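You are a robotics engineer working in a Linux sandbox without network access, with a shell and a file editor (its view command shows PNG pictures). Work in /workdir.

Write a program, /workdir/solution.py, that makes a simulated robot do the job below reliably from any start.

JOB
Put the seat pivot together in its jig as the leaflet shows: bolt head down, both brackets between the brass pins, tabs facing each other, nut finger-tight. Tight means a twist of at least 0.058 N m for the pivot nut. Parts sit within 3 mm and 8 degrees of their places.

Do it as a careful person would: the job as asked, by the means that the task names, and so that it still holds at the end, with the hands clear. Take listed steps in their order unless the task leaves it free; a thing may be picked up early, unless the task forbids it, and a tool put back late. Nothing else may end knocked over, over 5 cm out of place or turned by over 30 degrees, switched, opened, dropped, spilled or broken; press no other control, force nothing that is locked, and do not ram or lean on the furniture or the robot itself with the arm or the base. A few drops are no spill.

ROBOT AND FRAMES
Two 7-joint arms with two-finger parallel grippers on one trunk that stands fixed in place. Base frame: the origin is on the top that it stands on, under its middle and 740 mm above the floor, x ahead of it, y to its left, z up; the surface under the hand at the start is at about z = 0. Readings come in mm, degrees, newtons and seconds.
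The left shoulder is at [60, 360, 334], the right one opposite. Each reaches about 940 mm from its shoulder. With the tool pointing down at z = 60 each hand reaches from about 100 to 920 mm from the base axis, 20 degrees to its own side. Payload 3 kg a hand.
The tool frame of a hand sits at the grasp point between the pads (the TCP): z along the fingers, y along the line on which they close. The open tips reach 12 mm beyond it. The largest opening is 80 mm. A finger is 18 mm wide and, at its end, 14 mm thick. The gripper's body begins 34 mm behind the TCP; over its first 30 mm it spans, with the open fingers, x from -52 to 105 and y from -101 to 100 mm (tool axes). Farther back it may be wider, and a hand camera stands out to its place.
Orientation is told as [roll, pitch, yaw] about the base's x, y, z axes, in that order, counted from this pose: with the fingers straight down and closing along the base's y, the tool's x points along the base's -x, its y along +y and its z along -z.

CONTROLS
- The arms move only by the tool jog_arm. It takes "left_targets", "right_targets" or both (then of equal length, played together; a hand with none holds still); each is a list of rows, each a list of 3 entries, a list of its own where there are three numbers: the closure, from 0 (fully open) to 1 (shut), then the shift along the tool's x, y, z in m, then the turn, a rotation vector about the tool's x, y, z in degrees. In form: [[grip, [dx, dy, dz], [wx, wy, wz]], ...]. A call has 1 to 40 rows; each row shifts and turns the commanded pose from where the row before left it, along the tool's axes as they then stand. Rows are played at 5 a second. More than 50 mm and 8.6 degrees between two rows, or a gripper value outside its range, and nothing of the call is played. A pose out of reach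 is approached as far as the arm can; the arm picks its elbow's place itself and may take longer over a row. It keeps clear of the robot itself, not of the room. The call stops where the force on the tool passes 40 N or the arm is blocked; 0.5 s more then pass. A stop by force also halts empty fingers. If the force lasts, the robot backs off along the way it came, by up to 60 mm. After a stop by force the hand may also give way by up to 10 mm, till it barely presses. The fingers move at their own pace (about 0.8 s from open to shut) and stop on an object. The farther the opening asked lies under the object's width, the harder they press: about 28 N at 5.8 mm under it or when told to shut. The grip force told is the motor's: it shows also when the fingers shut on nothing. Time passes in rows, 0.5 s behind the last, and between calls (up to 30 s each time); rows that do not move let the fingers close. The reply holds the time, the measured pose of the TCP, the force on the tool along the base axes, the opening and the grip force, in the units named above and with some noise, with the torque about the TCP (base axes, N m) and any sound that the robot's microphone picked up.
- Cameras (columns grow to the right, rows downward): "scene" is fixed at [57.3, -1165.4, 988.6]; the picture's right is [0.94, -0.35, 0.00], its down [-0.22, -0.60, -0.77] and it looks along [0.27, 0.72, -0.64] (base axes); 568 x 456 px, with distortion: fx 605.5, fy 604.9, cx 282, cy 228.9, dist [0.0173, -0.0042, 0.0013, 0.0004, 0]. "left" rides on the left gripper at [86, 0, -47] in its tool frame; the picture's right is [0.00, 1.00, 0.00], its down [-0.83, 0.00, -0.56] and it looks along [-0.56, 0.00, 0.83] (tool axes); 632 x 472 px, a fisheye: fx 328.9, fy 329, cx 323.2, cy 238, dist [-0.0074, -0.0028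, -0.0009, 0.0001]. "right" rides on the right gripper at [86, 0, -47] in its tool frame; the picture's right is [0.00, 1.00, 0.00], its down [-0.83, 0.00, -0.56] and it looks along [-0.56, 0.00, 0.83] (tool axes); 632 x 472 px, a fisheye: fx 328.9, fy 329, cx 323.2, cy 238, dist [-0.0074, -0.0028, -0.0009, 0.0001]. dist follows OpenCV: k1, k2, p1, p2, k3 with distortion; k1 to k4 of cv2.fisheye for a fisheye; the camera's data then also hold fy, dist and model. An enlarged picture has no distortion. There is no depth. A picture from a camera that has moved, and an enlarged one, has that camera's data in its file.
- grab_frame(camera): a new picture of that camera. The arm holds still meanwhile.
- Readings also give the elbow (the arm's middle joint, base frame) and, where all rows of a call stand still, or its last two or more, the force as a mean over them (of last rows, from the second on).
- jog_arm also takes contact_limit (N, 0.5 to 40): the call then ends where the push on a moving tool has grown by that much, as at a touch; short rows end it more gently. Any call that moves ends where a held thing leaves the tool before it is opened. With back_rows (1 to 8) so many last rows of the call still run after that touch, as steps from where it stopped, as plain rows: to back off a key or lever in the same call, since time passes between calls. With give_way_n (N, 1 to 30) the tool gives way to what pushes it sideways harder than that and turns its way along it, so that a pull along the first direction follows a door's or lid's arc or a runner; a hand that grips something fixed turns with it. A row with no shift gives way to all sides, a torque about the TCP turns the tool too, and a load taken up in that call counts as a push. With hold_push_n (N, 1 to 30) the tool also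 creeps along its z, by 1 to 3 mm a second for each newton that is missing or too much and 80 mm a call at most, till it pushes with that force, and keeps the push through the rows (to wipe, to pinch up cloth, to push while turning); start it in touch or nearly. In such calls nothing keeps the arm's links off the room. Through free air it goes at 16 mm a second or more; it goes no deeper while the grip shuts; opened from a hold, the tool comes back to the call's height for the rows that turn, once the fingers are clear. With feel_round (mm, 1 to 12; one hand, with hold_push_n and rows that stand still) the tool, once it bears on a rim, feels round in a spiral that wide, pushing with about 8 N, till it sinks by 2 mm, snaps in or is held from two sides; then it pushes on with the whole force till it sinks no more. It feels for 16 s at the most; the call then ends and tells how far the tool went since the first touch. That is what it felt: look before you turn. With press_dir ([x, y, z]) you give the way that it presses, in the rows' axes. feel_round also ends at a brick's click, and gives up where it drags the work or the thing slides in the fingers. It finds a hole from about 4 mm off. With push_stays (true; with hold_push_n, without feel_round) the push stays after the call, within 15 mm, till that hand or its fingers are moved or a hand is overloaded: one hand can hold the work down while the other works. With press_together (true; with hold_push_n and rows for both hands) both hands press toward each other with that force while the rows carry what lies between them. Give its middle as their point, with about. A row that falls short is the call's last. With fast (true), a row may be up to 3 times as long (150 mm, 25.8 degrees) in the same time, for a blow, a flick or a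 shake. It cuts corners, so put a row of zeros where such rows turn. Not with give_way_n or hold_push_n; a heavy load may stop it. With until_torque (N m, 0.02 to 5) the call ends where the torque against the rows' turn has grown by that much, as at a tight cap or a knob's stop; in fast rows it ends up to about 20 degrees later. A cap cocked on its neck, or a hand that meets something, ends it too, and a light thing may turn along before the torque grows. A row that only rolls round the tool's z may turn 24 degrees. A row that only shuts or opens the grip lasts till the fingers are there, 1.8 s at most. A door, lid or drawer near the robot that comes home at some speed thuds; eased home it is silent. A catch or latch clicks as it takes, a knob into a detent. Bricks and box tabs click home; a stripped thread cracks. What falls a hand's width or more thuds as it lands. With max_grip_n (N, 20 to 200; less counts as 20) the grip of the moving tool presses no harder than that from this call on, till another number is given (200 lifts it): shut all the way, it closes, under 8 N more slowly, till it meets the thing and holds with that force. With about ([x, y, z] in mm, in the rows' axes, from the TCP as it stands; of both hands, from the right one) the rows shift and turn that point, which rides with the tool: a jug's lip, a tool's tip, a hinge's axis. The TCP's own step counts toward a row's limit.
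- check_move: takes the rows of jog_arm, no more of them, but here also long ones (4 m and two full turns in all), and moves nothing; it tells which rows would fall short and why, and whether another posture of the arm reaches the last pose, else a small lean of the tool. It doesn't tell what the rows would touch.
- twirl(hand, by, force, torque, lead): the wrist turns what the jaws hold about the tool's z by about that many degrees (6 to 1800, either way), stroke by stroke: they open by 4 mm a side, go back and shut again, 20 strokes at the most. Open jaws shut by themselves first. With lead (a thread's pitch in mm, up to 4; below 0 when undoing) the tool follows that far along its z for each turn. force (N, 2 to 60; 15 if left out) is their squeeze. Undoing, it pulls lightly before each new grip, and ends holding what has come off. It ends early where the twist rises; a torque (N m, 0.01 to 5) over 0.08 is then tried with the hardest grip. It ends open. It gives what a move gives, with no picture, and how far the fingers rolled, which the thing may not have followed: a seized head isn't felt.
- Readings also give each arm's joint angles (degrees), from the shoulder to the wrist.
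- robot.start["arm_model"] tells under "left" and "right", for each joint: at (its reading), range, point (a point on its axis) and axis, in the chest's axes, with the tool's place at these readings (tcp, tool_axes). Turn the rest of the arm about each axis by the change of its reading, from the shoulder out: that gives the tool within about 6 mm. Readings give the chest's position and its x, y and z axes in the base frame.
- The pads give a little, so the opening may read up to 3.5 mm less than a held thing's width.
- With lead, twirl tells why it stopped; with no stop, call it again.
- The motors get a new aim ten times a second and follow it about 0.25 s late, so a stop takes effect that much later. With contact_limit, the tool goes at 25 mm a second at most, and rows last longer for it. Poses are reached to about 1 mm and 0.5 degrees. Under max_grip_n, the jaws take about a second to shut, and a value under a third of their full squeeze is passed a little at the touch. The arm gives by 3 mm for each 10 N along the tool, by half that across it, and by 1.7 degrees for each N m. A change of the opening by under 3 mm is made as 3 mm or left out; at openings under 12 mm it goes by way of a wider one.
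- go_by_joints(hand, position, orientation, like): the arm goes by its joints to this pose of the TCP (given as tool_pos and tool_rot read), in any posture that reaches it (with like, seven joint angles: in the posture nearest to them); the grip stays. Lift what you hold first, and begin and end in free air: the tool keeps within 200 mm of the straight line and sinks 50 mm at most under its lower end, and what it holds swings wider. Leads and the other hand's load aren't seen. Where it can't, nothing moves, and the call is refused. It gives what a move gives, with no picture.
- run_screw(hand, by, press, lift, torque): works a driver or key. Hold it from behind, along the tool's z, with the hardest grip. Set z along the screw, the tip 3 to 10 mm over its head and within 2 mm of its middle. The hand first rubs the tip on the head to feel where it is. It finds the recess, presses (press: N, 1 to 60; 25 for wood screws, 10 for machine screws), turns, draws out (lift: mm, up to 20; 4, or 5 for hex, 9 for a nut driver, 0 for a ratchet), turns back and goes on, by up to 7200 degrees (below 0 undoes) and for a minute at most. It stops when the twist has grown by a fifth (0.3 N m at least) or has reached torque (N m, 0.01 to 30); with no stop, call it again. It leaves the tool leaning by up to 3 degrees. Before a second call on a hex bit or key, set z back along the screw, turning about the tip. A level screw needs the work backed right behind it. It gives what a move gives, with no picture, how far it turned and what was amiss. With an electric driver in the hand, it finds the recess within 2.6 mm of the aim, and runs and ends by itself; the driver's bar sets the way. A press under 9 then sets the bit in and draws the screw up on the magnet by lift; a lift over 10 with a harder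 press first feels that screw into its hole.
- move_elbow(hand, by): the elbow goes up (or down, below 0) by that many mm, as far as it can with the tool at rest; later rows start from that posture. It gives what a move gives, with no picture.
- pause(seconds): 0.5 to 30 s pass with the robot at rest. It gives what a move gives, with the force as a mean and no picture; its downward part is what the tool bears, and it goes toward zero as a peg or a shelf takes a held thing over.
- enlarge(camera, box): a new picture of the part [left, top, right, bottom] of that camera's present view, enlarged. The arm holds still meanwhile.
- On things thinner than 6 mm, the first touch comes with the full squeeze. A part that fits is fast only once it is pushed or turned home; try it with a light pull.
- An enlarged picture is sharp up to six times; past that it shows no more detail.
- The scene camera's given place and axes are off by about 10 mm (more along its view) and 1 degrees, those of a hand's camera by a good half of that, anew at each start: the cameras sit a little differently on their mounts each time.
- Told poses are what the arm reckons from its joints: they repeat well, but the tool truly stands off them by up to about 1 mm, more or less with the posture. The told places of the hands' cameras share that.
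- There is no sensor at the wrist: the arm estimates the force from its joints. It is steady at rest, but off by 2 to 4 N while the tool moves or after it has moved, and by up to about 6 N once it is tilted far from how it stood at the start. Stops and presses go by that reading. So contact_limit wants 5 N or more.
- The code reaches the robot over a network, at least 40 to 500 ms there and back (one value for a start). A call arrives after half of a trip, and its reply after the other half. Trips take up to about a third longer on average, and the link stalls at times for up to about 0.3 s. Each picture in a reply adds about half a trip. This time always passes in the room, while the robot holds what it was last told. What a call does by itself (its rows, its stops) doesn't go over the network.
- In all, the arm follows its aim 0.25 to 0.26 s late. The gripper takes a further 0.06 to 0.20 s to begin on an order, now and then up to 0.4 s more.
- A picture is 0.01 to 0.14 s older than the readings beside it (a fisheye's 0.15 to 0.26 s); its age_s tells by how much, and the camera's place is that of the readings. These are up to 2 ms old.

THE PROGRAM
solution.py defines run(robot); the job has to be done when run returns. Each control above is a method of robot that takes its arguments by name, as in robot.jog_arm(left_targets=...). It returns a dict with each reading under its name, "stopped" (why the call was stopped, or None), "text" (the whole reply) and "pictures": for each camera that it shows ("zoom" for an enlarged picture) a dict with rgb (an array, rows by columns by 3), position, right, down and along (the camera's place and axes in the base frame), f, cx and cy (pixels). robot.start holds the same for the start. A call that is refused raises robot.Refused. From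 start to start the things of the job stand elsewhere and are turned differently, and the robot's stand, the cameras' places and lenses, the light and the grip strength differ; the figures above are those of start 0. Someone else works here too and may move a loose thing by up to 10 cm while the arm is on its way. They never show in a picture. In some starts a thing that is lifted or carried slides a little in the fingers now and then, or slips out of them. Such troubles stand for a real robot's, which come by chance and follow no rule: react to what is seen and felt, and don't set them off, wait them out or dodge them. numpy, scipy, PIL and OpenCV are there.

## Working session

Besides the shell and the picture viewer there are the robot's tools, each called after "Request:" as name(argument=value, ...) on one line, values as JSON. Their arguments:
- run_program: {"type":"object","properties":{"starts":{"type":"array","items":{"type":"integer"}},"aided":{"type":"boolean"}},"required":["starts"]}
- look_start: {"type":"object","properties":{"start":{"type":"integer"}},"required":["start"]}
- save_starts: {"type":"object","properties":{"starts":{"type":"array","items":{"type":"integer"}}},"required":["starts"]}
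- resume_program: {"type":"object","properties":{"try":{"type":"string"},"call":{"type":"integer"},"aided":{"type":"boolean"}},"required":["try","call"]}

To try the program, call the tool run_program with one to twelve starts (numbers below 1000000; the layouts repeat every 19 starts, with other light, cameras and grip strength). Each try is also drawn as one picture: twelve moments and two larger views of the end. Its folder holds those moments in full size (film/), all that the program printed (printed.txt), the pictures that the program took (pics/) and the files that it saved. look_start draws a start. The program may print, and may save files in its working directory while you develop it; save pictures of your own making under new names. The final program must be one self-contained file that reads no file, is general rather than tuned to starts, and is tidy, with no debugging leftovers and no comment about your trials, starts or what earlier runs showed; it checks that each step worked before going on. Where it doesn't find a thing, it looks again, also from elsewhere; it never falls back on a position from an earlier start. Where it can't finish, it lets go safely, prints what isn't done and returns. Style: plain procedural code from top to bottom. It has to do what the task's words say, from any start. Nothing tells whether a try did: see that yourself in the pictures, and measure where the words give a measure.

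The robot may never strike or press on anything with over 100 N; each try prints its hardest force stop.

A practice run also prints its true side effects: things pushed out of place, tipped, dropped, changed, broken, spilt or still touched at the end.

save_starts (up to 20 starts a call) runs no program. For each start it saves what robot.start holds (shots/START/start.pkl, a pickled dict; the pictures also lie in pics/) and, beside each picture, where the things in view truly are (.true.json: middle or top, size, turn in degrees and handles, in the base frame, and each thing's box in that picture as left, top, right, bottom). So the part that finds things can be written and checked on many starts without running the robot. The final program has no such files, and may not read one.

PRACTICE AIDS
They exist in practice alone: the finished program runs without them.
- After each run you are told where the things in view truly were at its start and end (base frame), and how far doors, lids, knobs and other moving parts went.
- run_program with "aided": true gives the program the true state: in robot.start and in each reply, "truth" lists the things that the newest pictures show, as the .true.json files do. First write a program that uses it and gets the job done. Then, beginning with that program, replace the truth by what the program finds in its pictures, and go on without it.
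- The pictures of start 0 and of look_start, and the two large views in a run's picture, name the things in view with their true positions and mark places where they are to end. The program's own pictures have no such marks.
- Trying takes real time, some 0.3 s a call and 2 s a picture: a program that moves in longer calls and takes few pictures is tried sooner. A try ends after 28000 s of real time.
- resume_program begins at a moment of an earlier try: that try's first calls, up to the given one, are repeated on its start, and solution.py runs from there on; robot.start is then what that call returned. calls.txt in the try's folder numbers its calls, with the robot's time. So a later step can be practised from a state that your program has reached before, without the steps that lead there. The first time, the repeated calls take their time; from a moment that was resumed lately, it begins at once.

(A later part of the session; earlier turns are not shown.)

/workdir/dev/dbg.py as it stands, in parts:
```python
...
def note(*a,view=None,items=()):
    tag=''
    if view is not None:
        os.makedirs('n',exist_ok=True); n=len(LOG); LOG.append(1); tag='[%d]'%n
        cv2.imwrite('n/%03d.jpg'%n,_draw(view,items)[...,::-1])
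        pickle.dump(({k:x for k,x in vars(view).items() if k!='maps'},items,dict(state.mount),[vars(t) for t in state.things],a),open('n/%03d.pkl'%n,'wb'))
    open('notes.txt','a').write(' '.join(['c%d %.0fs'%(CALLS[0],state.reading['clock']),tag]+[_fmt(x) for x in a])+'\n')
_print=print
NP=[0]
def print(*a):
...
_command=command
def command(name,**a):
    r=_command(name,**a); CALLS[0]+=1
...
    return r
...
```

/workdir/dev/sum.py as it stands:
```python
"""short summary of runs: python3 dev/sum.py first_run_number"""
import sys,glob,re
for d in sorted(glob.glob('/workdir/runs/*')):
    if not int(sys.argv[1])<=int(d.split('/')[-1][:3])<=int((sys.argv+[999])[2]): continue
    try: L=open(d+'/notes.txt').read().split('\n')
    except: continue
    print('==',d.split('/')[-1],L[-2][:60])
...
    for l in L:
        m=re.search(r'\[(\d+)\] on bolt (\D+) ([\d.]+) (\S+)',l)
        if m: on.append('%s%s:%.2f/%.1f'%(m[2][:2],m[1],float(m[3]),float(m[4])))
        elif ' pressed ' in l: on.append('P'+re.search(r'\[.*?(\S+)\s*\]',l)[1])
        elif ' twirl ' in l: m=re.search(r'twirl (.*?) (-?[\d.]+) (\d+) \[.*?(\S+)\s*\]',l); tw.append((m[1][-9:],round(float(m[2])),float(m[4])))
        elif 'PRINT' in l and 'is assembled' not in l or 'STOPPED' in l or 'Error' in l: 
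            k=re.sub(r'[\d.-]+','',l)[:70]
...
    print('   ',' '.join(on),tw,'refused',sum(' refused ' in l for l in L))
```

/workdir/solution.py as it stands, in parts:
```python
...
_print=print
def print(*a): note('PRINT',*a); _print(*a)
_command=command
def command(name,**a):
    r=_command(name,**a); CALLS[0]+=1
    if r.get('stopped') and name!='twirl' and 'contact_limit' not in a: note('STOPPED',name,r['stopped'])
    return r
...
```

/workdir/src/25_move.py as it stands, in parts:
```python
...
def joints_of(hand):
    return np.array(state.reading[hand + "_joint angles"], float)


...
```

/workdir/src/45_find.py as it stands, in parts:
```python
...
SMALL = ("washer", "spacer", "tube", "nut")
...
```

Request:
run_program(starts=[0,1,2,4], aided=true)

```text
start 0: the program ran to its end; ended at 745 s after 395 calls; force stops 0; side effects: none; picture: runs/021_start0/film.png
truly, at the start (base frame, mm): pivot bolt middle [423.0, 205.0, 58.0], turned -94.0 degrees; lower hinge bracket middle [416.0, -353.0, 36.0], turned -80.0 degrees; leather pivot washer middle [377.0, 208.0, 18.0], turned -94.0 degrees; pivot spacer middle [535.0, 169.0, 6.0], turned 146.0 degrees; pivot tube middle [304.0, 93.0, 24.0], turned -1.0 degrees; pivot spacer middle [232.0, 190.0, 6.0], turned -70.0 degrees; leather pivot washer middle [373.0, 153.0, 18.0], turned -94.0 degrees; upper hinge bracket middle [448.0, -540.0, 14.0], turned 157.0 degrees; pivot nut middle [282.0, -31.0, 5.0], turned 153.0 degrees; leaflet middle [625.0, -211.0, 133.0], turned -83.0 degrees; hardware board middle [398.0, 131.0, 15.0], turned -94.0 degrees
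truly, at the end (base frame, mm): pivot bolt middle [370.0, -130.0, 61.0], turned -152.0 degrees; lower hinge bracket middle [408.0, -162.0, 32.0], turned -89.0 degrees; leather pivot washer middle [370.0, -130.0, 23.0], turned -173.0 degrees; pivot spacer middle [370.0, -130.0, 89.0], turned -156.0 degrees; pivot tube middle [370.0, -130.0, 60.0], turned -76.0 degrees; pivot spacer middle [370.0, -130.0, 30.0], turned -130.0 degrees; leather pivot washer middle [370.0, -130.0, 97.0], turned -156.0 degrees; upper hinge bracket middle [407.0, -164.0, 88.0], turned -91.0 degrees; pivot nut middle [370.0, -130.0, 108.0], turned 135.0 degrees
Setback with the tube: the left hand did not get there: None
The seat pivot is assembled and its nut is tight.

start 1: the program ran to its end; ended at 3436 s after 2019 calls; force stops 98, the hardest at 1096 N; side effects: none; picture: runs/021_start1/film.png
truly, at the start (base frame, mm): pivot bolt middle [345.0, 169.0, 58.0], turned -116.0 degrees; lower hinge bracket middle [246.0, -337.0, 36.0], turned -107.0 degrees; leather pivot washer middle [303.0, 189.0, 18.0], turned -116.0 degrees; pivot spacer middle [241.0, 311.0, 6.0], turned 7.0 degrees; pivot tube middle [144.0, -134.0, 24.0], turned -67.0 degrees; pivot spacer middle [186.0, -79.0, 6.0], turned -89.0 degrees; leather pivot washer middle [280.0, 140.0, 18.0], turned -116.0 degrees; upper hinge bracket middle [189.0, -561.0, 4.0], turned 49.0 degrees; pivot nut middle [187.0, -136.0, 5.0], turned 7.0 degrees; leaflet middle [487.0, -266.0, 133.0], turned -92.0 degrees; hardware board middle [294.0, 110.0, 15.0], turned -116.0 degrees
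truly, at the end (base frame, mm): pivot bolt middle [270.0, -130.0, 61.0], turned 151.0 degrees; lower hinge bracket middle [246.0, -337.0, 36.0], turned -107.0 degrees; leather pivot washer middle [303.0, 189.0, 18.0], turned -116.0 degrees; pivot spacer middle [241.0, 311.0, 6.0], turned 7.0 degrees; pivot tube middle [144.0, -134.0, 24.0], turned -67.0 degrees; pivot spacer middle [186.0, -79.0, 6.0], turned -89.0 degrees; leather pivot washer middle [280.0, 140.0, 18.0], turned -116.0 degrees; upper hinge bracket middle [189.0, -561.0, 4.0], turned 49.0 degrees; pivot nut middle [187.0, -136.0, 5.0], turned 7.0 degrees
view: the left arm was stopped: stopped (left hand): the force on the tool passed its limit at 308 N (the readings are from after the stop); the commanded pose is now the measured one
Trying another view: the left arm was stopped: stopped (left hand): the force on the tool passed its limit at 40 N (the readings are from after the stop); the commanded pose is now the measured one
Could not look at a lower bracket: no place to look from
Trying another view: the left arm was stopped: stopped (left hand): the force on the tool passed its limit at 40 N (the readings are from after the stop); the commanded pose is now the measured one
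Looking for the lower bracket again
Trying another view: the left arm was stopped: stopped (left hand): the force on the tool passed its limit at 300 N (the readings are from after the stop); the commanded pose is now the measured one
Trying another view: the left arm was stopped: stopped (left hand): the force on the tool passed its limit at 102 N (the readings are from after the stop); the commanded pose is now the measured one
Could not look at a lower bracket: no place to look from
Trying another view: the left arm was stopped: stopped (left hand): the force on the tool passed its limit at 307 N (the readings are from after the stop); the commanded pose is now the measured one
Could not look at a lower bracket: no place to look from
Could not look at a lower bracket: no place to look from
Looking for the lower bracket again
Trying another view: the left arm was stopped: stopped (left hand): the force on the tool passed its limit at 643 N (the readings are from after the stop); the commanded pose is now the measured one
Trying another view: the left arm was stopped: stopped (left hand): the force on the tool passed its limit at 176 N (the readings are from after the stop); the commanded pose is now the measured one
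Could not look at a lower bracket: no place to look from
Trying another view: the left arm was stopped: stopped (left hand): the force on the tool passed its limit at 592 N (the readings are from after the stop); the commanded pose is now the measured one
Could not look at a lower bracket: no place to look from
Could not look at a lower bracket: no place to look from
Could not look at a lower bracket: no place to look from
Setback with the lower bracket: the lower bracket was not found
Not done (gave up on the lower bracket). Still to be fitted: lower bracket, washer, spacer, tube, spacer, washer, upper bracket, nut.

start 2: the program ran to its end; ended at 2245 s after 1117 calls; force stops 0; side effects: none; picture: runs/021_start2/film.png
truly, at the start (base frame, mm): pivot bolt middle [240.0, 185.0, 58.0], turned -63.0 degrees; lower hinge bracket middle [307.0, -368.0, 36.0], turned -103.0 degrees; leather pivot washer middle [199.0, 164.0, 18.0], turned -63.0 degrees; pivot spacer middle [310.0, 97.0, 14.0], turned 8.0 degrees; pivot tube middle [432.0, -191.0, 11.0], turned -87.0 degrees; pivot spacer middle [392.0, 38.0, 6.0], turned 79.0 degrees; leather pivot washer middle [224.0, 115.0, 18.0], turned -63.0 degrees; upper hinge bracket middle [285.0, -521.0, 10.0], turned 118.0 degrees; pivot nut middle [409.0, -27.0, 5.0], turned -131.0 degrees; leaflet middle [586.0, -179.0, 133.0], turned -89.0 degrees
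truly, at the end (base frame, mm): lower hinge bracket middle [358.0, -162.0, 32.0], turned -89.0 degrees; leather pivot washer middle [320.0, -130.0, 97.0], turned -137.0 degrees; pivot spacer middle [320.0, -130.0, 89.0], turned 69.0 degrees; pivot tube middle [320.0, -130.0, 60.0], turned -131.0 degrees; pivot spacer middle [320.0, -130.0, 30.0], turned 147.0 degrees; leather pivot washer middle [320.0, -130.0, 23.0], turned -139.0 degrees; upper hinge bracket middle [285.0, -521.0, 10.0], turned 118.0 degrees; pivot nut middle [409.0, -27.0, 5.0], turned -131.0 degrees
no place to look from
Looking for the upper bracket again
Could not look at a upper bracket: no place to look from
Could not look at a upper bracket: no place to look from
Could not look at a upper bracket: no place to look from
Looking for the upper bracket again
Could not look at a upper bracket: no place to look from
Could not look at a upper bracket: no place to look from
Looking for the upper bracket again
Could not look at a upper bracket: no place to look from
Could not look at a upper bracket: no place to look from
Could not look at a upper bracket: no place to look from
Could not look at a upper bracket: no place to look from
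Setback with the upper bracket: the upper bracket was not found
Could not look at a upper bracket: no place to look from
Could not look at a upper bracket: no place to look from
Could not look at a upper bracket: no place to look from
Could not look at a upper bracket: no place to look from
Looking for the upper bracket again
Could not look at a upper bracket: no place to look from
Could not look at a upper bracket: no place to look from
Looking for the upper bracket again
Could not look at a upper bracket: no place to look from
Could not look at a upper bracket: no place to look from
Looking for the upper bracket again
Could not look at a upper bracket: no place to look from
Could not look at a upper bracket: no place to look from
Could not look at a upper bracket: no place to look from
Could not look at a upper bracket: no place to look from
Setback with the upper bracket: the upper bracket was not found
Could not look at a upper bracket: no place to look from
Could not look at a upper bracket: no place to look from
Could not look at a upper bracket: no place to look from
Could not look at a upper bracket: no place to look from
Looking for the upper bracket again
Could not look at a upper bracket: no place to look from
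Could not look at a upper bracket: no place to look from
Could not look at a upper bracket: no place to look from
Looking for the upper bracket again
Could not look at a upper bracket: no place to look from
Could not look at a upper bracket: no place to look from
Looking for the upper bracket again
Could not look at a upper bracket: no place to look from
Could not look at a upper bracket: no place to look from
Could not look at a upper bracket: no place to look from
Setback with the upper bracket: the upper bracket was not found
Not done (gave up on the upper bracket). Still to be fitted: upper bracket, nut.

start 4: the program ran to its end; ended at 754 s after 567 calls; force stops 0; side effects: none; picture: runs/021_start4/film.png
truly, at the start (base frame, mm): pivot bolt middle [390.0, 195.0, 58.0], turned -90.0 degrees; lower hinge bracket middle [440.0, -341.0, 36.0], turned -71.0 degrees; leather pivot washer middle [344.0, 195.0, 18.0], turned -90.0 degrees; pivot spacer middle [432.0, 292.0, 6.0], turned -171.0 degrees; pivot tube middle [208.0, 12.0, 24.0], turned -71.0 degrees; pivot spacer middle [220.0, -149.0, 6.0], turned 80.0 degrees; leather pivot washer middle [344.0, 140.0, 18.0], turned -90.0 degrees; upper hinge bracket middle [513.0, -537.0, 8.0], turned -1.0 degrees; pivot nut middle [280.0, -49.0, 5.0], turned 56.0 degrees; leaflet middle [658.0, -198.0, 133.0], turned -89.0 degrees; hardware board middle [370.0, 120.0, 15.0], turned -90.0 degrees
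truly, at the end (base frame, mm): pivot bolt middle [424.0, -109.0, 46.0], turned -171.0 degrees; lower hinge bracket middle [404.0, -160.0, 69.0], turned -170.0 degrees; leather pivot washer middle [344.0, 195.0, 18.0], turned -90.0 degrees; pivot spacer middle [427.0, -133.0, 32.0], turned -170.0 degrees; pivot tube middle [556.0, 79.0, 24.0], turned -118.0 degrees; pivot spacer middle [220.0, -149.0, 6.0], turned 80.0 degrees; leather pivot washer middle [428.0, -141.0, 28.0], turned 150.0 degrees; upper hinge bracket middle [513.0, -537.0, 8.0], turned -1.0 degrees; pivot nut middle [280.0, -49.0, 5.0], turned 56.0 degrees
The tube did not go in; aiming anew
Setback with the tube: the bolt's tip cannot be made out
The tube did not go in; aiming anew
The tube did not go in; aiming anew
The tube did not go in; aiming anew
The tube did not go in; aiming anew
The tube did not go in; aiming anew
The tube did not go in; aiming anew
The tube did not go in; aiming anew
The tube did not go in; aiming anew
Setback with the tube: the tube does not go in
The tube did not go in; aiming anew
The tube did not go in; aiming anew
The tube did not go in; aiming anew
The tube did not go in; aiming anew
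The tube did not go in; aiming anew
Setback with the tube: the left hand did not get there: None
Setback with the tube: the bolt's tip cannot be made out
Setback with the tube: the bolt's tip cannot be made out
Setback with the tube: the bolt's tip cannot be made out
Setback with the tube: the left arm was stopped: stopped (left hand): the held thing left the tool; the commanded pose is now the measured one
Not done (gave up on the tube). Still to be fitted: tube, spacer, washer, upper bracket, nut.
While clearing the left hand: the fingers do not hold the tube
```

```bash
cd /workdir; python3 dev/sum.py 21
```

```text
== 021_start0 c395 745s  END cpu 89 real 1390
   c247 394s  Setback with the tube: the left hand did not get there: None
    bo8:0.70/0.4 lo17:0.72/0.4 wa26:0.67/2.5 sp35:0.68/-0.3 sp50:0.73/-0.1 wa59:0.67/1.6 up68:0.70/2.2 nu76:0.70/1.2 [('None', 900, 3.2), (' 0.09 N m', 831, 0.3), ('asked for', 65, 0.1), ('asked for', 2, -0.1)] refused 0
== 021_start1 c1777 3436s  END cpu 964 real 3683
   c120 186s  Trying another view: the left arm finds no way
   c136 213s  STOPPED go_by_joints stopped (left hand): the force on the tool passed its limit at 336 N (the readings are from after the stop); the comma
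   c136 213s  Trying another view: the left arm was stopped: stopped (left hand): the force on the tool passed its limit at 336 N (the readings are
   c136 213s  Could not look at a lower bracket: no place to look from
   c163 268s  STOPPED go_by_joints stopped (left hand): the force on the tool passed its limit at 352 N (the readings are from after the stop); the comma
   c163 268s  Trying another view: the left arm was stopped: stopped (left hand): the force on the tool passed its limit at 352 N (the readings are
   c165 270s  STOPPED go_by_joints stopped (left hand): the force on the tool passed its limit at 183 N (the readings are from after the stop); the comma
   c165 270s  Trying another view: the left arm was stopped: stopped (left hand): the force on the tool passed its limit at 183 N (the readings are
   c165 270s  Could not look at a lower bracket: no place to look from
   c165 270s  Looking for the lower bracket again
   c200 350s  STOPPED go_by_joints stopped (left hand): the force on the tool passed its limit at 312 N (the readings are from after the stop); the comma
   c200 350s  Trying another view: the left arm was stopped: stopped (left hand): the force on the tool passed its limit at 312 N (the readings are
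   c202 352s  STOPPED go_by_joints stopped (left hand): the force on the tool passed its limit at 51 N (the readings are from after the stop); the comman
   c202 352s  Trying another view: the left arm was stopped: stopped (left hand): the force on the tool passed its limit at 51 N (the readings are 
   c202 352s  Could not look at a lower bracket: no place to look from
   c229 403s  STOPPED go_by_joints stopped (left hand): the force on the tool passed its limit at 312 N (the readings are from after the stop); the comma
   c229 403s  Trying another view: the left arm was stopped: stopped (left hand): the force on the tool passed its limit at 312 N (the readings are
   c231 404s  STOPPED go_by_joints stopped (left hand): the force on the tool passed its limit at 40 N (the readings are from after the stop); the comman
   c231 404s  Trying another view: the left arm was stopped: stopped (left hand): the force on the tool passed its limit at 40 N (the readings are 
   c231 404s  Could not look at a lower bracket: no place to look from
   c232 406s  STOPPED go_by_joints stopped (left hand): the force on the tool passed its limit at 128 N (the readings are from after the stop); the comma
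   c232 406s  Trying another view: the left arm was stopped: stopped (left hand): the force on the tool passed its limit at 128 N (the readings are
   c238 413s  Looking for the lower bracket again
   c273 494s  STOPPED go_by_joints stopped (left hand): the force on the tool passed its limit at 765 N (the readings are from after the stop); the comma
   c273 494s  Trying another view: the left arm was stopped: stopped (left hand): the force on the tool passed its limit at 765 N (the readings are
   c275 496s  STOPPED go_by_joints stopped (left hand): the force on the tool passed its limit at 47 N (the readings are from after the stop); the comman
   c275 496s  Trying another view: the left arm was stopped: stopped (left hand): the force on the tool passed its limit at 47 N (the readings are 
   c275 496s  Could not look at a lower bracket: no place to look from
   c277 499s  STOPPED go_by_joints stopped (left hand): the force on the tool passed its limit at 179 N (the readings are from after the stop); the comma
   c277 499s  Trying another view: the left arm was stopped: stopped (left hand): the force on the tool passed its limit at 179 N (the readings are
   c277 499s  Could not look at a lower bracket: no place to look from
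   c286 514s  Could not look at a lower bracket: no place to look from
   c294 530s  Looking for the lower bracket again
   c329 607s  STOPPED go_by_joints stopped (left hand): the force on the tool passed its limit at 292 N (the readings are from after the stop); the comma
   c329 607s  Trying another view: the left arm was stopped: stopped (left hand): the force on the tool passed its limit at 292 N (the readings are
   c342 628s  STOPPED go_by_joints stopped (left hand): the force on the tool passed its limit at 259 N (the readings are from after the stop); the comma
   c342 628s  Trying another view: the left arm was stopped: stopped (left hand): the force on the tool passed its limit at 259 N (the readings are
   c342 628s  Could not look at a lower bracket: no place to look from
   c369 682s  STOPPED go_by_joints stopped (left hand): the force on the tool passed its limit at 1022 N (the readings are from after the stop); the comm
   c369 682s  Trying another view: the left arm was stopped: stopped (left hand): the force on the tool passed its limit at 1022 N (the readings ar
   c382 703s  STOPPED go_by_joints stopped (left hand): the force on the tool passed its limit at 232 N (the readings are from after the stop); the comma
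   c382 703s  Trying another view: the left arm was stopped: stopped (left hand): the force on the tool passed its limit at 232 N (the readings are
   c382 703s  Could not look at a lower bracket: no place to look from
   c382 703s  Could not look at a lower bracket: no place to look from
   c382 703s  Could not look at a lower bracket: no place to look from
   c382 703s  Setback with the lower bracket: the lower bracket was not found
   c384 705s  STOPPED go_by_joints stopped (left hand): the force on the tool passed its limit at 40 N (the readings are from after the stop); the comman
   c384 705s  Trying another view: the left arm was stopped: stopped (left hand): the force on the tool passed its limit at 40 N (the readings are 
   c384 705s  Could not look at a lower bracket: no place to look from
   c386 707s  STOPPED go_by_joints stopped (left hand): the force on the tool passed its limit at 40 N (the readings are from after the stop); the comman
   c386 707s  Trying another view: the left arm was stopped: stopped (left hand): the force on the tool passed its limit at 40 N (the readings are 
   c386 707s  Could not look at a lower bracket: no place to look from
   c386 707s  Could not look at a lower bracket: no place to look from
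   c386 707s  Could not look at a lower bracket: no place to look from
   c395 720s  Looking for the lower bracket again
   c434 809s  STOPPED go_by_joints stopped (left hand): the force on the tool passed its limit at 644 N (the readings are from after the stop); the comma
   c434 809s  Trying another view: the left arm was stopped: stopped (left hand): the force on the tool passed its limit at 644 N (the readings are
   c436 810s  STOPPED go_by_joints stopped (left hand): the force on the tool passed its limit at 40 N (the readings are from after the stop); the comman
   c436 810s  Trying another view: the left arm was stopped: stopped (left hand): the force on the tool passed its limit at 40 N (the readings are 
   c436 810s  Could not look at a lower bracket: no place to look from
   c463 864s  STOPPED go_by_joints stopped (left hand): the force on the tool passed its limit at 609 N (the readings are from after the stop); the comma
   c463 864s  Trying another view: the left arm was stopped: stopped (left hand): the force on the tool passed its limit at 609 N (the readings are
   c465 866s  STOPPED go_by_joints stopped (left hand): the force on the tool passed its limit at 44 N (the readings are from after the stop); the comman
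   c465 866s  Trying another view: the left arm was stopped: stopped (left hand): the force on the tool passed its limit at 44 N (the readings are 
   c465 866s  Could not look at a lower bracket: no place to look from
   c465 866s  Looking for the lower bracket again
   c500 944s  STOPPED go_by_joints stopped (left hand): the force on the tool passed its limit at 368 N (the readings are from after the stop); the comma
   c500 944s  Trying another view: the left arm was stopped: stopped (left hand): the force on the tool passed its limit at 368 N (the readings are
   c502 946s  STOPPED go_by_joints stopped (left hand): the force on the tool passed its limit at 137 N (the readings are from after the stop); the comma
   c502 946s  Trying another view: the left arm was stopped: stopped (left hand): the force on the tool passed its limit at 137 N (the readings are
   c502 946s  Could not look at a lower bracket: no place to look from
   c529 992s  STOPPED go_by_joints stopped (left hand): the force on the tool passed its limit at 308 N (the readings are from after the stop); the comma
   c529 992s  Trying another view: the left arm was stopped: stopped (left hand): the force on the tool passed its limit at 308 N (the readings are
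   c531 994s  STOPPED go_by_joints stopped (left hand): the force on the tool passed its limit at 40 N (the readings are from after the stop); the comman
   c531 994s  Trying another view: the left arm was stopped: stopped (left hand): the force on the tool passed its limit at 40 N (the readings are 
   c531 994s  Could not look at a lower bracket: no place to look from
   c531 994s  Could not look at a lower bracket: no place to look from
   c531 994s  Could not look at a lower bracket: no place to look from
   c531 994s  Looking for the lower bracket again
   c566 1072s  STOPPED go_by_joints stopped (left hand): the force on the tool passed its limit at 306 N (the readings are from after the stop); the comm
   c566 1072s  Trying another view: the left arm was stopped: stopped (left hand): the force on the tool passed its limit at 306 N (the readings ar
   c568 1074s  STOPPED go_by_joints stopped (left hand): the force on the tool passed its limit at 40 N (the readings are from after the stop); the comma
   c568 1074s  Trying another view: the left arm was stopped: stopped (left hand): the force on the tool passed its limit at 40 N (the readings are
   c568 1074s  Could not look at a lower bracket: no place to look from
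   c595 1126s  STOPPED go_by_joints stopped (left hand): the force on the tool passed its limit at 366 N (the readings are from after the stop); the comm
   c595 1126s  Trying another view: the left arm was stopped: stopped (left hand): the force on the tool passed its limit at 366 N (the readings ar
   c597 1128s  STOPPED go_by_joints stopped (left hand): the force on the tool passed its limit at 172 N (the readings are from after the stop); the comm
   c597 1128s  Trying another view: the left arm was stopped: stopped (left hand): the force on the tool passed its limit at 172 N (the readings ar
   c597 1128s  Could not look at a lower bracket: no place to look from
   c597 1128s  Could not look at a lower bracket: no place to look from
   c597 1128s  Could not look at a lower bracket: no place to look from
   c597 1128s  Setback with the lower bracket: the lower bracket was not found
   c610 1152s  STOPPED go_by_joints stopped (left hand): the force on the tool passed its limit at 988 N (the readings are from after the stop); the comm
   c610 1152s  Trying another view: the left arm was stopped: stopped (left hand): the force on the tool passed its limit at 988 N (the readings ar
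   c610 1152s  Could not look at a lower bracket: no place to look from
   c612 1154s  STOPPED go_by_joints stopped (left hand): the force on the tool passed its limit at 40 N (the readings are from after the stop); the comma
   c612 1154s  Trying another view: the left arm was stopped: stopped (left hand): the force on the tool passed its limit at 40 N (the readings are
   c612 1154s  Could not look at a lower bracket: no place to look from
   c612 1154s  Could not look at a lower bracket: no place to look from
   c612 1154s  Could not look at a lower bracket: no place to look from
   c612 1154s  Looking for the lower bracket again
   c647 1231s  STOPPED go_by_joints stopped (left hand): the force on the tool passed its limit at 329 N (the readings are from after the stop); the comm
   c647 1231s  Trying another view: the left arm was stopped: stopped (left hand): the force on the tool passed its limit at 329 N (the readings ar
   c649 1233s  STOPPED go_by_joints stopped (left hand): the force on the tool passed its limit at 40 N (the readings are from after the stop); the comma
   c649 1233s  Trying another view: the left arm was stopped: stopped (left hand): the force on the tool passed its limit at 40 N (the readings are
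   c649 1233s  Could not look at a lower bracket: no place to look from
   c676 1286s  STOPPED go_by_joints stopped (left hand): the force on the tool passed its limit at 332 N (the readings are from after the stop); the comm
   c676 1286s  Trying another view: the left arm was stopped: stopped (left hand): the force on the tool passed its limit at 332 N (the readings ar
   c678 1288s  STOPPED go_by_joints stopped (left hand): the force on the tool passed its limit at 41 N (the readings are from after the stop); the comma
   c678 1288s  Trying another view: the left arm was stopped: stopped (left hand): the force on the tool passed its limit at 41 N (the readings are
   c678 1288s  Could not look at a lower bracket: no place to look from
   c679 1289s  STOPPED go_by_joints stopped (left hand): the force on the tool passed its limit at 40 N (the readings are from after the stop); the comma
   c679 1289s  Trying another view: the left arm was stopped: stopped (left hand): the force on the tool passed its limit at 40 N (the readings are
   c697 1318s  Looking for the lower bracket again
   c735 1404s  STOPPED go_by_joints stopped (left hand): the force on the tool passed its limit at 1006 N (the readings are from after the stop); the com
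   c735 1404s  Trying another view: the left arm was stopped: stopped (left hand): the force on the tool passed its limit at 1006 N (the readings a
   c748 1426s  STOPPED go_by_joints stopped (left hand): the force on the tool passed its limit at 536 N (the readings are from after the stop); the comm
   c748 1426s  Trying another view: the left arm was stopped: stopped (left hand): the force on the tool passed its limit at 536 N (the readings ar
   c748 1426s  Could not look at a lower bracket: no place to look from
   c750 1428s  STOPPED go_by_joints stopped (left hand): the force on the tool passed its limit at 40 N (the readings are from after the stop); the comma
   c750 1428s  Trying another view: the left arm was stopped: stopped (left hand): the force on the tool passed its limit at 40 N (the readings are
< truncated lines 127-270 >
...ol passed its limit at 1096 N (the readings are from after the stop); the co
   c1543 2971s  Trying another view: the left arm was stopped: stopped (left hand): the force on the tool passed its limit at 1096 N (the readings 
   c1545 2973s  STOPPED go_by_joints stopped (left hand): the force on the tool passed its limit at 178 N (the readings are from after the stop); the com
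   c1545 2973s  Trying another view: the left arm was stopped: stopped (left hand): the force on the tool passed its limit at 178 N (the readings a
   c1545 2973s  Could not look at a lower bracket: no place to look from
   c1558 2997s  STOPPED go_by_joints stopped (left hand): the force on the tool passed its limit at 478 N (the readings are from after the stop); the com
   c1558 2997s  Trying another view: the left arm was stopped: stopped (left hand): the force on the tool passed its limit at 478 N (the readings a
   c1558 2997s  Could not look at a lower bracket: no place to look from
   c1558 2997s  Could not look at a lower bracket: no place to look from
   c1558 2997s  Looking for the lower bracket again
   c1593 3076s  STOPPED go_by_joints stopped (left hand): the force on the tool passed its limit at 320 N (the readings are from after the stop); the com
   c1593 3076s  Trying another view: the left arm was stopped: stopped (left hand): the force on the tool passed its limit at 320 N (the readings a
   c1595 3078s  STOPPED go_by_joints stopped (left hand): the force on the tool passed its limit at 40 N (the readings are from after the stop); the comm
   c1595 3078s  Trying another view: the left arm was stopped: stopped (left hand): the force on the tool passed its limit at 40 N (the readings ar
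   c1595 3078s  Could not look at a lower bracket: no place to look from
   c1622 3130s  STOPPED go_by_joints stopped (left hand): the force on the tool passed its limit at 308 N (the readings are from after the stop); the com
   c1622 3130s  Trying another view: the left arm was stopped: stopped (left hand): the force on the tool passed its limit at 308 N (the readings a
   c1624 3132s  STOPPED go_by_joints stopped (left hand): the force on the tool passed its limit at 40 N (the readings are from after the stop); the comm
   c1624 3132s  Trying another view: the left arm was stopped: stopped (left hand): the force on the tool passed its limit at 40 N (the readings ar
   c1624 3132s  Could not look at a lower bracket: no place to look from
   c1625 3133s  STOPPED go_by_joints stopped (left hand): the force on the tool passed its limit at 40 N (the readings are from after the stop); the comm
   c1625 3133s  Trying another view: the left arm was stopped: stopped (left hand): the force on the tool passed its limit at 40 N (the readings ar
   c1640 3156s  Looking for the lower bracket again
   c1678 3242s  STOPPED go_by_joints stopped (left hand): the force on the tool passed its limit at 300 N (the readings are from after the stop); the com
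   c1678 3242s  Trying another view: the left arm was stopped: stopped (left hand): the force on the tool passed its limit at 300 N (the readings a
   c1680 3244s  STOPPED go_by_joints stopped (left hand): the force on the tool passed its limit at 102 N (the readings are from after the stop); the com
   c1680 3244s  Trying another view: the left arm was stopped: stopped (left hand): the force on the tool passed its limit at 102 N (the readings a
   c1680 3244s  Could not look at a lower bracket: no place to look from
   c1693 3267s  STOPPED go_by_joints stopped (left hand): the force on the tool passed its limit at 307 N (the readings are from after the stop); the com
   c1693 3267s  Trying another view: the left arm was stopped: stopped (left hand): the force on the tool passed its limit at 307 N (the readings a
   c1693 3267s  Could not look at a lower bracket: no place to look from
   c1702 3283s  Could not look at a lower bracket: no place to look from
   c1712 3300s  Looking for the lower bracket again
   c1751 3388s  STOPPED go_by_joints stopped (left hand): the force on the tool passed its limit at 643 N (the readings are from after the stop); the com
   c1751 3388s  Trying another view: the left arm was stopped: stopped (left hand): the force on the tool passed its limit at 643 N (the readings a
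   c1753 3390s  STOPPED go_by_joints stopped (left hand): the force on the tool passed its limit at 176 N (the readings are from after the stop); the com
   c1753 3390s  Trying another view: the left arm was stopped: stopped (left hand): the force on the tool passed its limit at 176 N (the readings a
   c1753 3390s  Could not look at a lower bracket: no place to look from
   c1766 3412s  STOPPED go_by_joints stopped (left hand): the force on the tool passed its limit at 592 N (the readings are from after the stop); the com
   c1766 3412s  Trying another view: the left arm was stopped: stopped (left hand): the force on the tool passed its limit at 592 N (the readings a
   c1766 3412s  Could not look at a lower bracket: no place to look from
   c1775 3428s  Could not look at a lower bracket: no place to look from
   c1775 3428s  Could not look at a lower bracket: no place to look from
   c1775 3428s  Setback with the lower bracket: the lower bracket was not found
   c1775 3428s  Not done (gave up on the lower bracket). Still to be fitted: lower bracket, washer, spacer, tube, spacer, washer, upper bracket, nu
    bo8:0.67/0.4 [] refused 242
== 021_start2 c1112 2245s  END cpu 759 real 2847
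   c70 131s  Moving the tube to a better place
   c141 242s  Trying another view: the left arm finds no way
   c384 618s  Could not look at a upper bracket: no place to look from
   c384 618s  Could not look at a upper bracket: no place to look from
   c384 618s  Could not look at a upper bracket: no place to look from
   c390 629s  Looking for the upper bracket again
   c410 655s  Could not look at a upper bracket: no place to look from
   c410 655s  Could not look at a upper bracket: no place to look from
   c433 721s  Looking for the upper bracket again
   c452 744s  Could not look at a upper bracket: no place to look from
   c452 744s  Could not look at a upper bracket: no place to look from
   c472 804s  Looking for the upper bracket again
   c492 832s  Could not look at a upper bracket: no place to look from
   c492 832s  Could not look at a upper bracket: no place to look from
   c498 863s  Could not look at a upper bracket: no place to look from
   c498 863s  Setback with the upper bracket: the upper bracket was not found
   c498 863s  Could not look at a upper bracket: no place to look from
   c498 863s  Could not look at a upper bracket: no place to look from
   c498 863s  Could not look at a upper bracket: no place to look from
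   c498 863s  Looking for the upper bracket again
   c518 894s  Could not look at a upper bracket: no place to look from
   c518 894s  Could not look at a upper bracket: no place to look from
   c530 942s  Could not look at a upper bracket: no place to look from
   c530 942s  Could not look at a upper bracket: no place to look from
   c530 942s  Looking for the upper bracket again
   c549 970s  Could not look at a upper bracket: no place to look from
   c549 970s  Could not look at a upper bracket: no place to look from
   c569 1029s  Looking for the upper bracket again
   c589 1057s  Could not look at a upper bracket: no place to look from
   c589 1057s  Could not look at a upper bracket: no place to look from
   c595 1089s  Could not look at a upper bracket: no place to look from
   c595 1089s  Setback with the upper bracket: the upper bracket was not found
   c595 1089s  Could not look at a upper bracket: no place to look from
   c595 1089s  Could not look at a upper bracket: no place to look from
   c595 1089s  Could not look at a upper bracket: no place to look from
   c595 1089s  Looking for the upper bracket again
   c615 1116s  Could not look at a upper bracket: no place to look from
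   c615 1116s  Could not look at a upper bracket: no place to look from
   c636 1179s  Looking for the upper bracket again
   c655 1207s  Could not look at a upper bracket: no place to look from
   c655 1207s  Could not look at a upper bracket: no place to look from
   c677 1266s  Looking for the upper bracket again
   c697 1294s  Could not look at a upper bracket: no place to look from
   c697 1294s  Could not look at a upper bracket: no place to look from
   c703 1327s  Could not look at a upper bracket: no place to look from
   c703 1327s  Could not look at a upper bracket: no place to look from
   c703 1327s  Setback with the upper bracket: the upper bracket was not found
   c703 1327s  Could not look at a upper bracket: no place to look from
   c703 1327s  Could not look at a upper bracket: no place to look from
   c703 1327s  Could not look at a upper bracket: no place to look from
   c703 1327s  Could not look at a upper bracket: no place to look from
   c703 1327s  Looking for the upper bracket again
   c723 1358s  Could not look at a upper bracket: no place to look from
   c723 1358s  Could not look at a upper bracket: no place to look from
   c736 1403s  Looking for the upper bracket again
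   c755 1430s  Could not look at a upper bracket: no place to look from
   c755 1430s  Could not look at a upper bracket: no place to look from
   c775 1494s  Looking for the upper bracket again
   c795 1520s  Could not look at a upper bracket: no place to look from
   c795 1520s  Could not look at a upper bracket: no place to look from
   c801 1551s  Could not look at a upper bracket: no place to look from
   c808 1564s  Setback with the upper bracket: the upper bracket was not found
   c808 1564s  Could not look at a upper bracket: no place to look from
   c808 1564s  Could not look at a upper bracket: no place to look from
   c808 1564s  Could not look at a upper bracket: no place to look from
   c808 1564s  Looking for the upper bracket again
   c828 1592s  Could not look at a upper bracket: no place to look from
   c828 1592s  Could not look at a upper bracket: no place to look from
   c838 1634s  Could not look at a upper bracket: no place to look from
   c838 1634s  Looking for the upper bracket again
   c857 1658s  Could not look at a upper bracket: no place to look from
   c857 1658s  Could not look at a upper bracket: no place to look from
   c876 1719s  Looking for the upper bracket again
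   c896 1745s  Could not look at a upper bracket: no place to look from
   c896 1745s  Could not look at a upper bracket: no place to look from
   c902 1775s  Could not look at a upper bracket: no place to look from
   c902 1775s  Could not look at a upper bracket: no place to look from
   c902 1775s  Setback with the upper bracket: the upper bracket was not found
   c902 1775s  Could not look at a upper bracket: no place to look from
   c902 1775s  Could not look at a upper bracket: no place to look from
   c902 1775s  Could not look at a upper bracket: no place to look from
   c902 1775s  Could not look at a upper bracket: no place to look from
   c909 1789s  Looking for the upper bracket again
   c929 1816s  Could not look at a upper bracket: no place to look from
   c929 1816s  Could not look at a upper bracket: no place to look from
   c935 1846s  Looking for the upper bracket again
   c954 1871s  Could not look at a upper bracket: no place to look from
   c954 1871s  Could not look at a upper bracket: no place to look from
   c974 1931s  Looking for the upper bracket again
   c994 1957s  Could not look at a upper bracket: no place to look from
   c994 1957s  Could not look at a upper bracket: no place to look from
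   c1000 1996s  Could not look at a upper bracket: no place to look from
   c1000 1996s  Could not look at a upper bracket: no place to look from
   c1000 1996s  Setback with the upper bracket: the upper bracket was not found
   c1000 1996s  Could not look at a upper bracket: no place to look from
   c1000 1996s  Could not look at a upper bracket: no place to look from
   c1000 1996s  Could not look at a upper bracket: no place to look from
   c1000 1996s  Could not look at a upper bracket: no place to look from
   c1009 2015s  Looking for the upper bracket again
   c1029 2042s  Could not look at a upper bracket: no place to look from
   c1029 2042s  Could not look at a upper bracket: no place to look from
   c1039 2087s  Could not look at a upper bracket: no place to look from
   c1045 2095s  Looking for the upper bracket again
   c1064 2122s  Could not look at a upper bracket: no place to look from
   c1064 2122s  Could not look at a upper bracket: no place to look from
   c1084 2180s  Looking for the upper bracket again
   c1104 2206s  Could not look at a upper bracket: no place to look from
   c1104 2206s  Could not look at a upper bracket: no place to look from
   c1110 2238s  Could not look at a upper bracket: no place to look from
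   c1110 2238s  Setback with the upper bracket: the upper bracket was not found
   c1110 2238s  Not done (gave up on the upper bracket). Still to be fitted: upper bracket, nut.
    bo11:0.63/0.6 lo20:0.66/0.1 wa29:0.67/1.6 sp38:0.69/0.0 P0.98 tu47:0.56/-0.4 sp56:0.71/-0.1 wa65:0.69/1.4 [] refused 5
== 021_start4 c565 754s  END cpu 100 real 1133
   c248 338s  The tube did not go in; aiming anew
   c253 341s  Setback with the tube: the bolt's tip cannot be made out
   c287 387s  The tube did not go in; aiming anew
   c296 396s  The tube did not go in; aiming anew
   c305 404s  The tube did not go in; aiming anew
   c314 412s  The tube did not go in; aiming anew
   c323 420s  The tube did not go in; aiming anew
   c332 429s  The tube did not go in; aiming anew
   c341 437s  The tube did not go in; aiming anew
   c350 445s  The tube did not go in; aiming anew
   c351 447s  Setback with the tube: the tube does not go in
   c385 494s  The tube did not go in; aiming anew
   c394 502s  The tube did not go in; aiming anew
   c403 511s  The tube did not go in; aiming anew
   c412 519s  The tube did not go in; aiming anew
   c422 530s  The tube did not go in; aiming anew
   c423 531s  Setback with the tube: the left hand did not get there: None
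   c461 585s  Setback with the tube: the bolt's tip cannot be made out
   c495 636s  Setback with the tube: the bolt's tip cannot be made out
   c529 690s  Setback with the tube: the bolt's tip cannot be made out
   c557 736s  STOPPED go_by_joints stopped (left hand): the held thing left the tool; the commanded pose is now the measured one
   c557 736s  Setback with the tube: the left arm was stopped: stopped (left hand): the held thing left the tool; the commanded pose is now the mea
   c557 736s  Not done (gave up on the tube). Still to be fitted: tube, spacer, washer, upper bracket, nut.
   c561 745s  While clearing the left hand: the fingers do not hold the tube
    bo8:0.66/0.4 lo17:0.68/0.1 wa26:0.73/1.9 sp35:0.69/0.3 [] refused 2
```

```bash
cd /workdir
python3 - <<'EOF'
p='/workdir/dev/sum.py'; s=open(p).read()
s=s.replace("on=[]; tw=[]","on=[]; tw=[]; seen=[]")
s=s.replace("print('  ',l[:150].replace('PRINT ',''))","""
            k=re.sub(r'[\\d.-]+','',l)[:70]
            if k not in seen and len(seen)<7: seen.append(k); print('  ',l[:130].replace('PRINT ',''))""")
open(p,'w').write(s)
p='/workdir/dev/dbg.py'; s=open(p).read()
s=s.replace("def print(*a): note('PRINT',*a); _print(*a)","""NP=[0]
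def print(*a):
    note('PRINT',*a); NP[0]+=1
    if NP[0]>24: raise RuntimeError('dev: too many setbacks')
    if str(a[0]).startswith(('Not done','The seat','CRASH')): _print(*a)""")
s=s.replace("    if r.get('stopped') and name!='twirl' and 'contact_limit' not in a: note('STOPPED',name,r['stopped'])","    if r.get('stopped') and name!='twirl' and 'contact_limit' not in a: note('STOPPED',name,r['stopped'][:90],joints_of('left'),joints_of('right'),a.get('like',''))")
open(p,'w').write(s)
EOF
awk '/^c(10[0-9]|1[1-3][0-9]) /' runs/021_start1/notes.txt | cut -c1-250 | sed 's/go_by_joints was refused: it found no way there; nothing moved//' | head -24; sed -n '112,137p' runs/021_start1/calls.txt | tr '\n' ';'
```

```text
c100 156s [6] held bolt 0.50 [0.02 0.11 0.09] [-0.27 -0.01  0.46] 7.90
c100 156s  depth 4.66
c101 157s  seated False 0.00 [-0.18 -0.1   0.65] [-0.4, 1.4, 4.3]
c104 160s [7] jig 0.80 [ 270.05 -130.56    0.24] -89.98
c105 160s [8] on bolt bolt 0.67 0.36 [-0.11 -0.33] 0.00
c105 160s  ===== fit lower bracket cpu 51 real 232
c108 166s  refused  [38.4 12.7  5.3 97.   3.5 80.8 16.8] [69.35 55.47  7.66 58.94  7.69 86.63 33.  ] [ 210.42 -325.54  145.44]
c110 169s  refused  [ 45.2   1.9  12.2 106.    2.5  79.9  25.4] [69.35 55.47  7.66 58.94  7.69 86.63 33.  ] [ 210.42 -325.54  145.44]
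c114 176s  refused  [48.7 27.1  6.3 84.2  4.5 82.8 22.5] [69.35 55.47  7.66 58.94  7.69 86.63 33.  ] [ 210.42 -325.54  145.44]
c116 180s  refused  [  9.9 -30.1   0.  135.1   0.   74.8  -0.2] [69.35 55.47  7.66 58.94  7.69 86.63 33.  ] [ 210.42 -325.54  145.44]
c120 186s  refused  [ 44.7  31.7  30.7  86.9 -18.9  84.6  15.3] [69.35 55.47  7.66 58.94  7.69 86.63 33.  ] [ 210.42 -325.54  145.44]
c120 186s  PRINT Trying another view: the left arm finds no way
c123 191s  refused  [ 33.8   5.8   9.5 112.4  12.5  58.5  47.9] [67.64 41.06  8.66 90.3  26.27 41.61 95.  ] [ 210.42 -357.37  145.44]
c126 196s  refused  [ 33.    5.6  10.4 112.7  12.5  58.3  47.9] [67.64 41.06  8.66 90.3  26.27 41.61 95.  ] [ 210.42 -357.37  145.44]
c130 203s  refused  [ 46.1  17.4   8.2 105.3  16.4  52.8  64. ] [67.64 41.06  8.66 90.3  26.27 41.61 95.  ] [ 210.42 -357.37  145.44]
c132 207s  refused  [  9.9 -30.2   0.1 135.2   0.   74.7  -0.1] [67.64 41.06  8.66 90.3  26.27 41.61 95.  ] [ 210.42 -357.37  145.44]
c136 213s  STOPPED go_by_joints stopped (left hand): the force on the tool passed its limit at 336 N (the readings are from after the stop); the commanded pose is now the measured one
c136 213s  PRINT Trying another view: the left arm was stopped: stopped (left hand): the force on the tool passed its limit at 336 N (the readings are from after the stop); the commanded pose is now the measured one
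c136 213s  PRINT Could not look at a lower bracket: no place to look from
112 172.0 s go_by_joints;113 174.3 s go_by_joints;114 175.9 s go_by_joints;115 177.6 s go_by_joints;116 180.1 s go_by_joints;117 181.0 s go_by_joints;118 182.5 s go_by_joints;119 184.0 s go_by_joints;120 185.7 s go_by_joints;121 186.8 s go_by_joints;122 189.4 s go_by_joints;123 191.2 s go_by_joints;124 192.3 s go_by_joints;125 194.3 s go_by_joints;126 196.3 s go_by_joints;127 197.4 s go_by_joints;128 199.3 s go_by_joints;129 200.8 s go_by_joints;130 203.0 s go_by_joints;131 204.8 s go_by_joints;132 207.1 s go_by_joints;133 208.1 s go_by_joints;134 210.1 s go_by_joints;135 212.2 s go_by_joints;136 213.2 s go_by_joints;137 215.8 s go_by_joints;
```

```bash
cd /workdir && ls runs/021_start1/film | head -14 | tr '\n' ' '; python3 - <<'EOF'
from PIL import Image
im=Image.open('/workdir/runs/021_start1/film.png'); im.crop((0,0,1280,600)).resize((1066,500)).save('/workdir/v/a.png')
EOF
```

```text
00_0s.png 01_57s.png 02_174s.png 03_267s.png 04_468s.png 05_719s.png 06_1161s.png 07_1450s.png 08_1807s.png 09_2254s.png 10_3077s.png 11_3436s.png 
```

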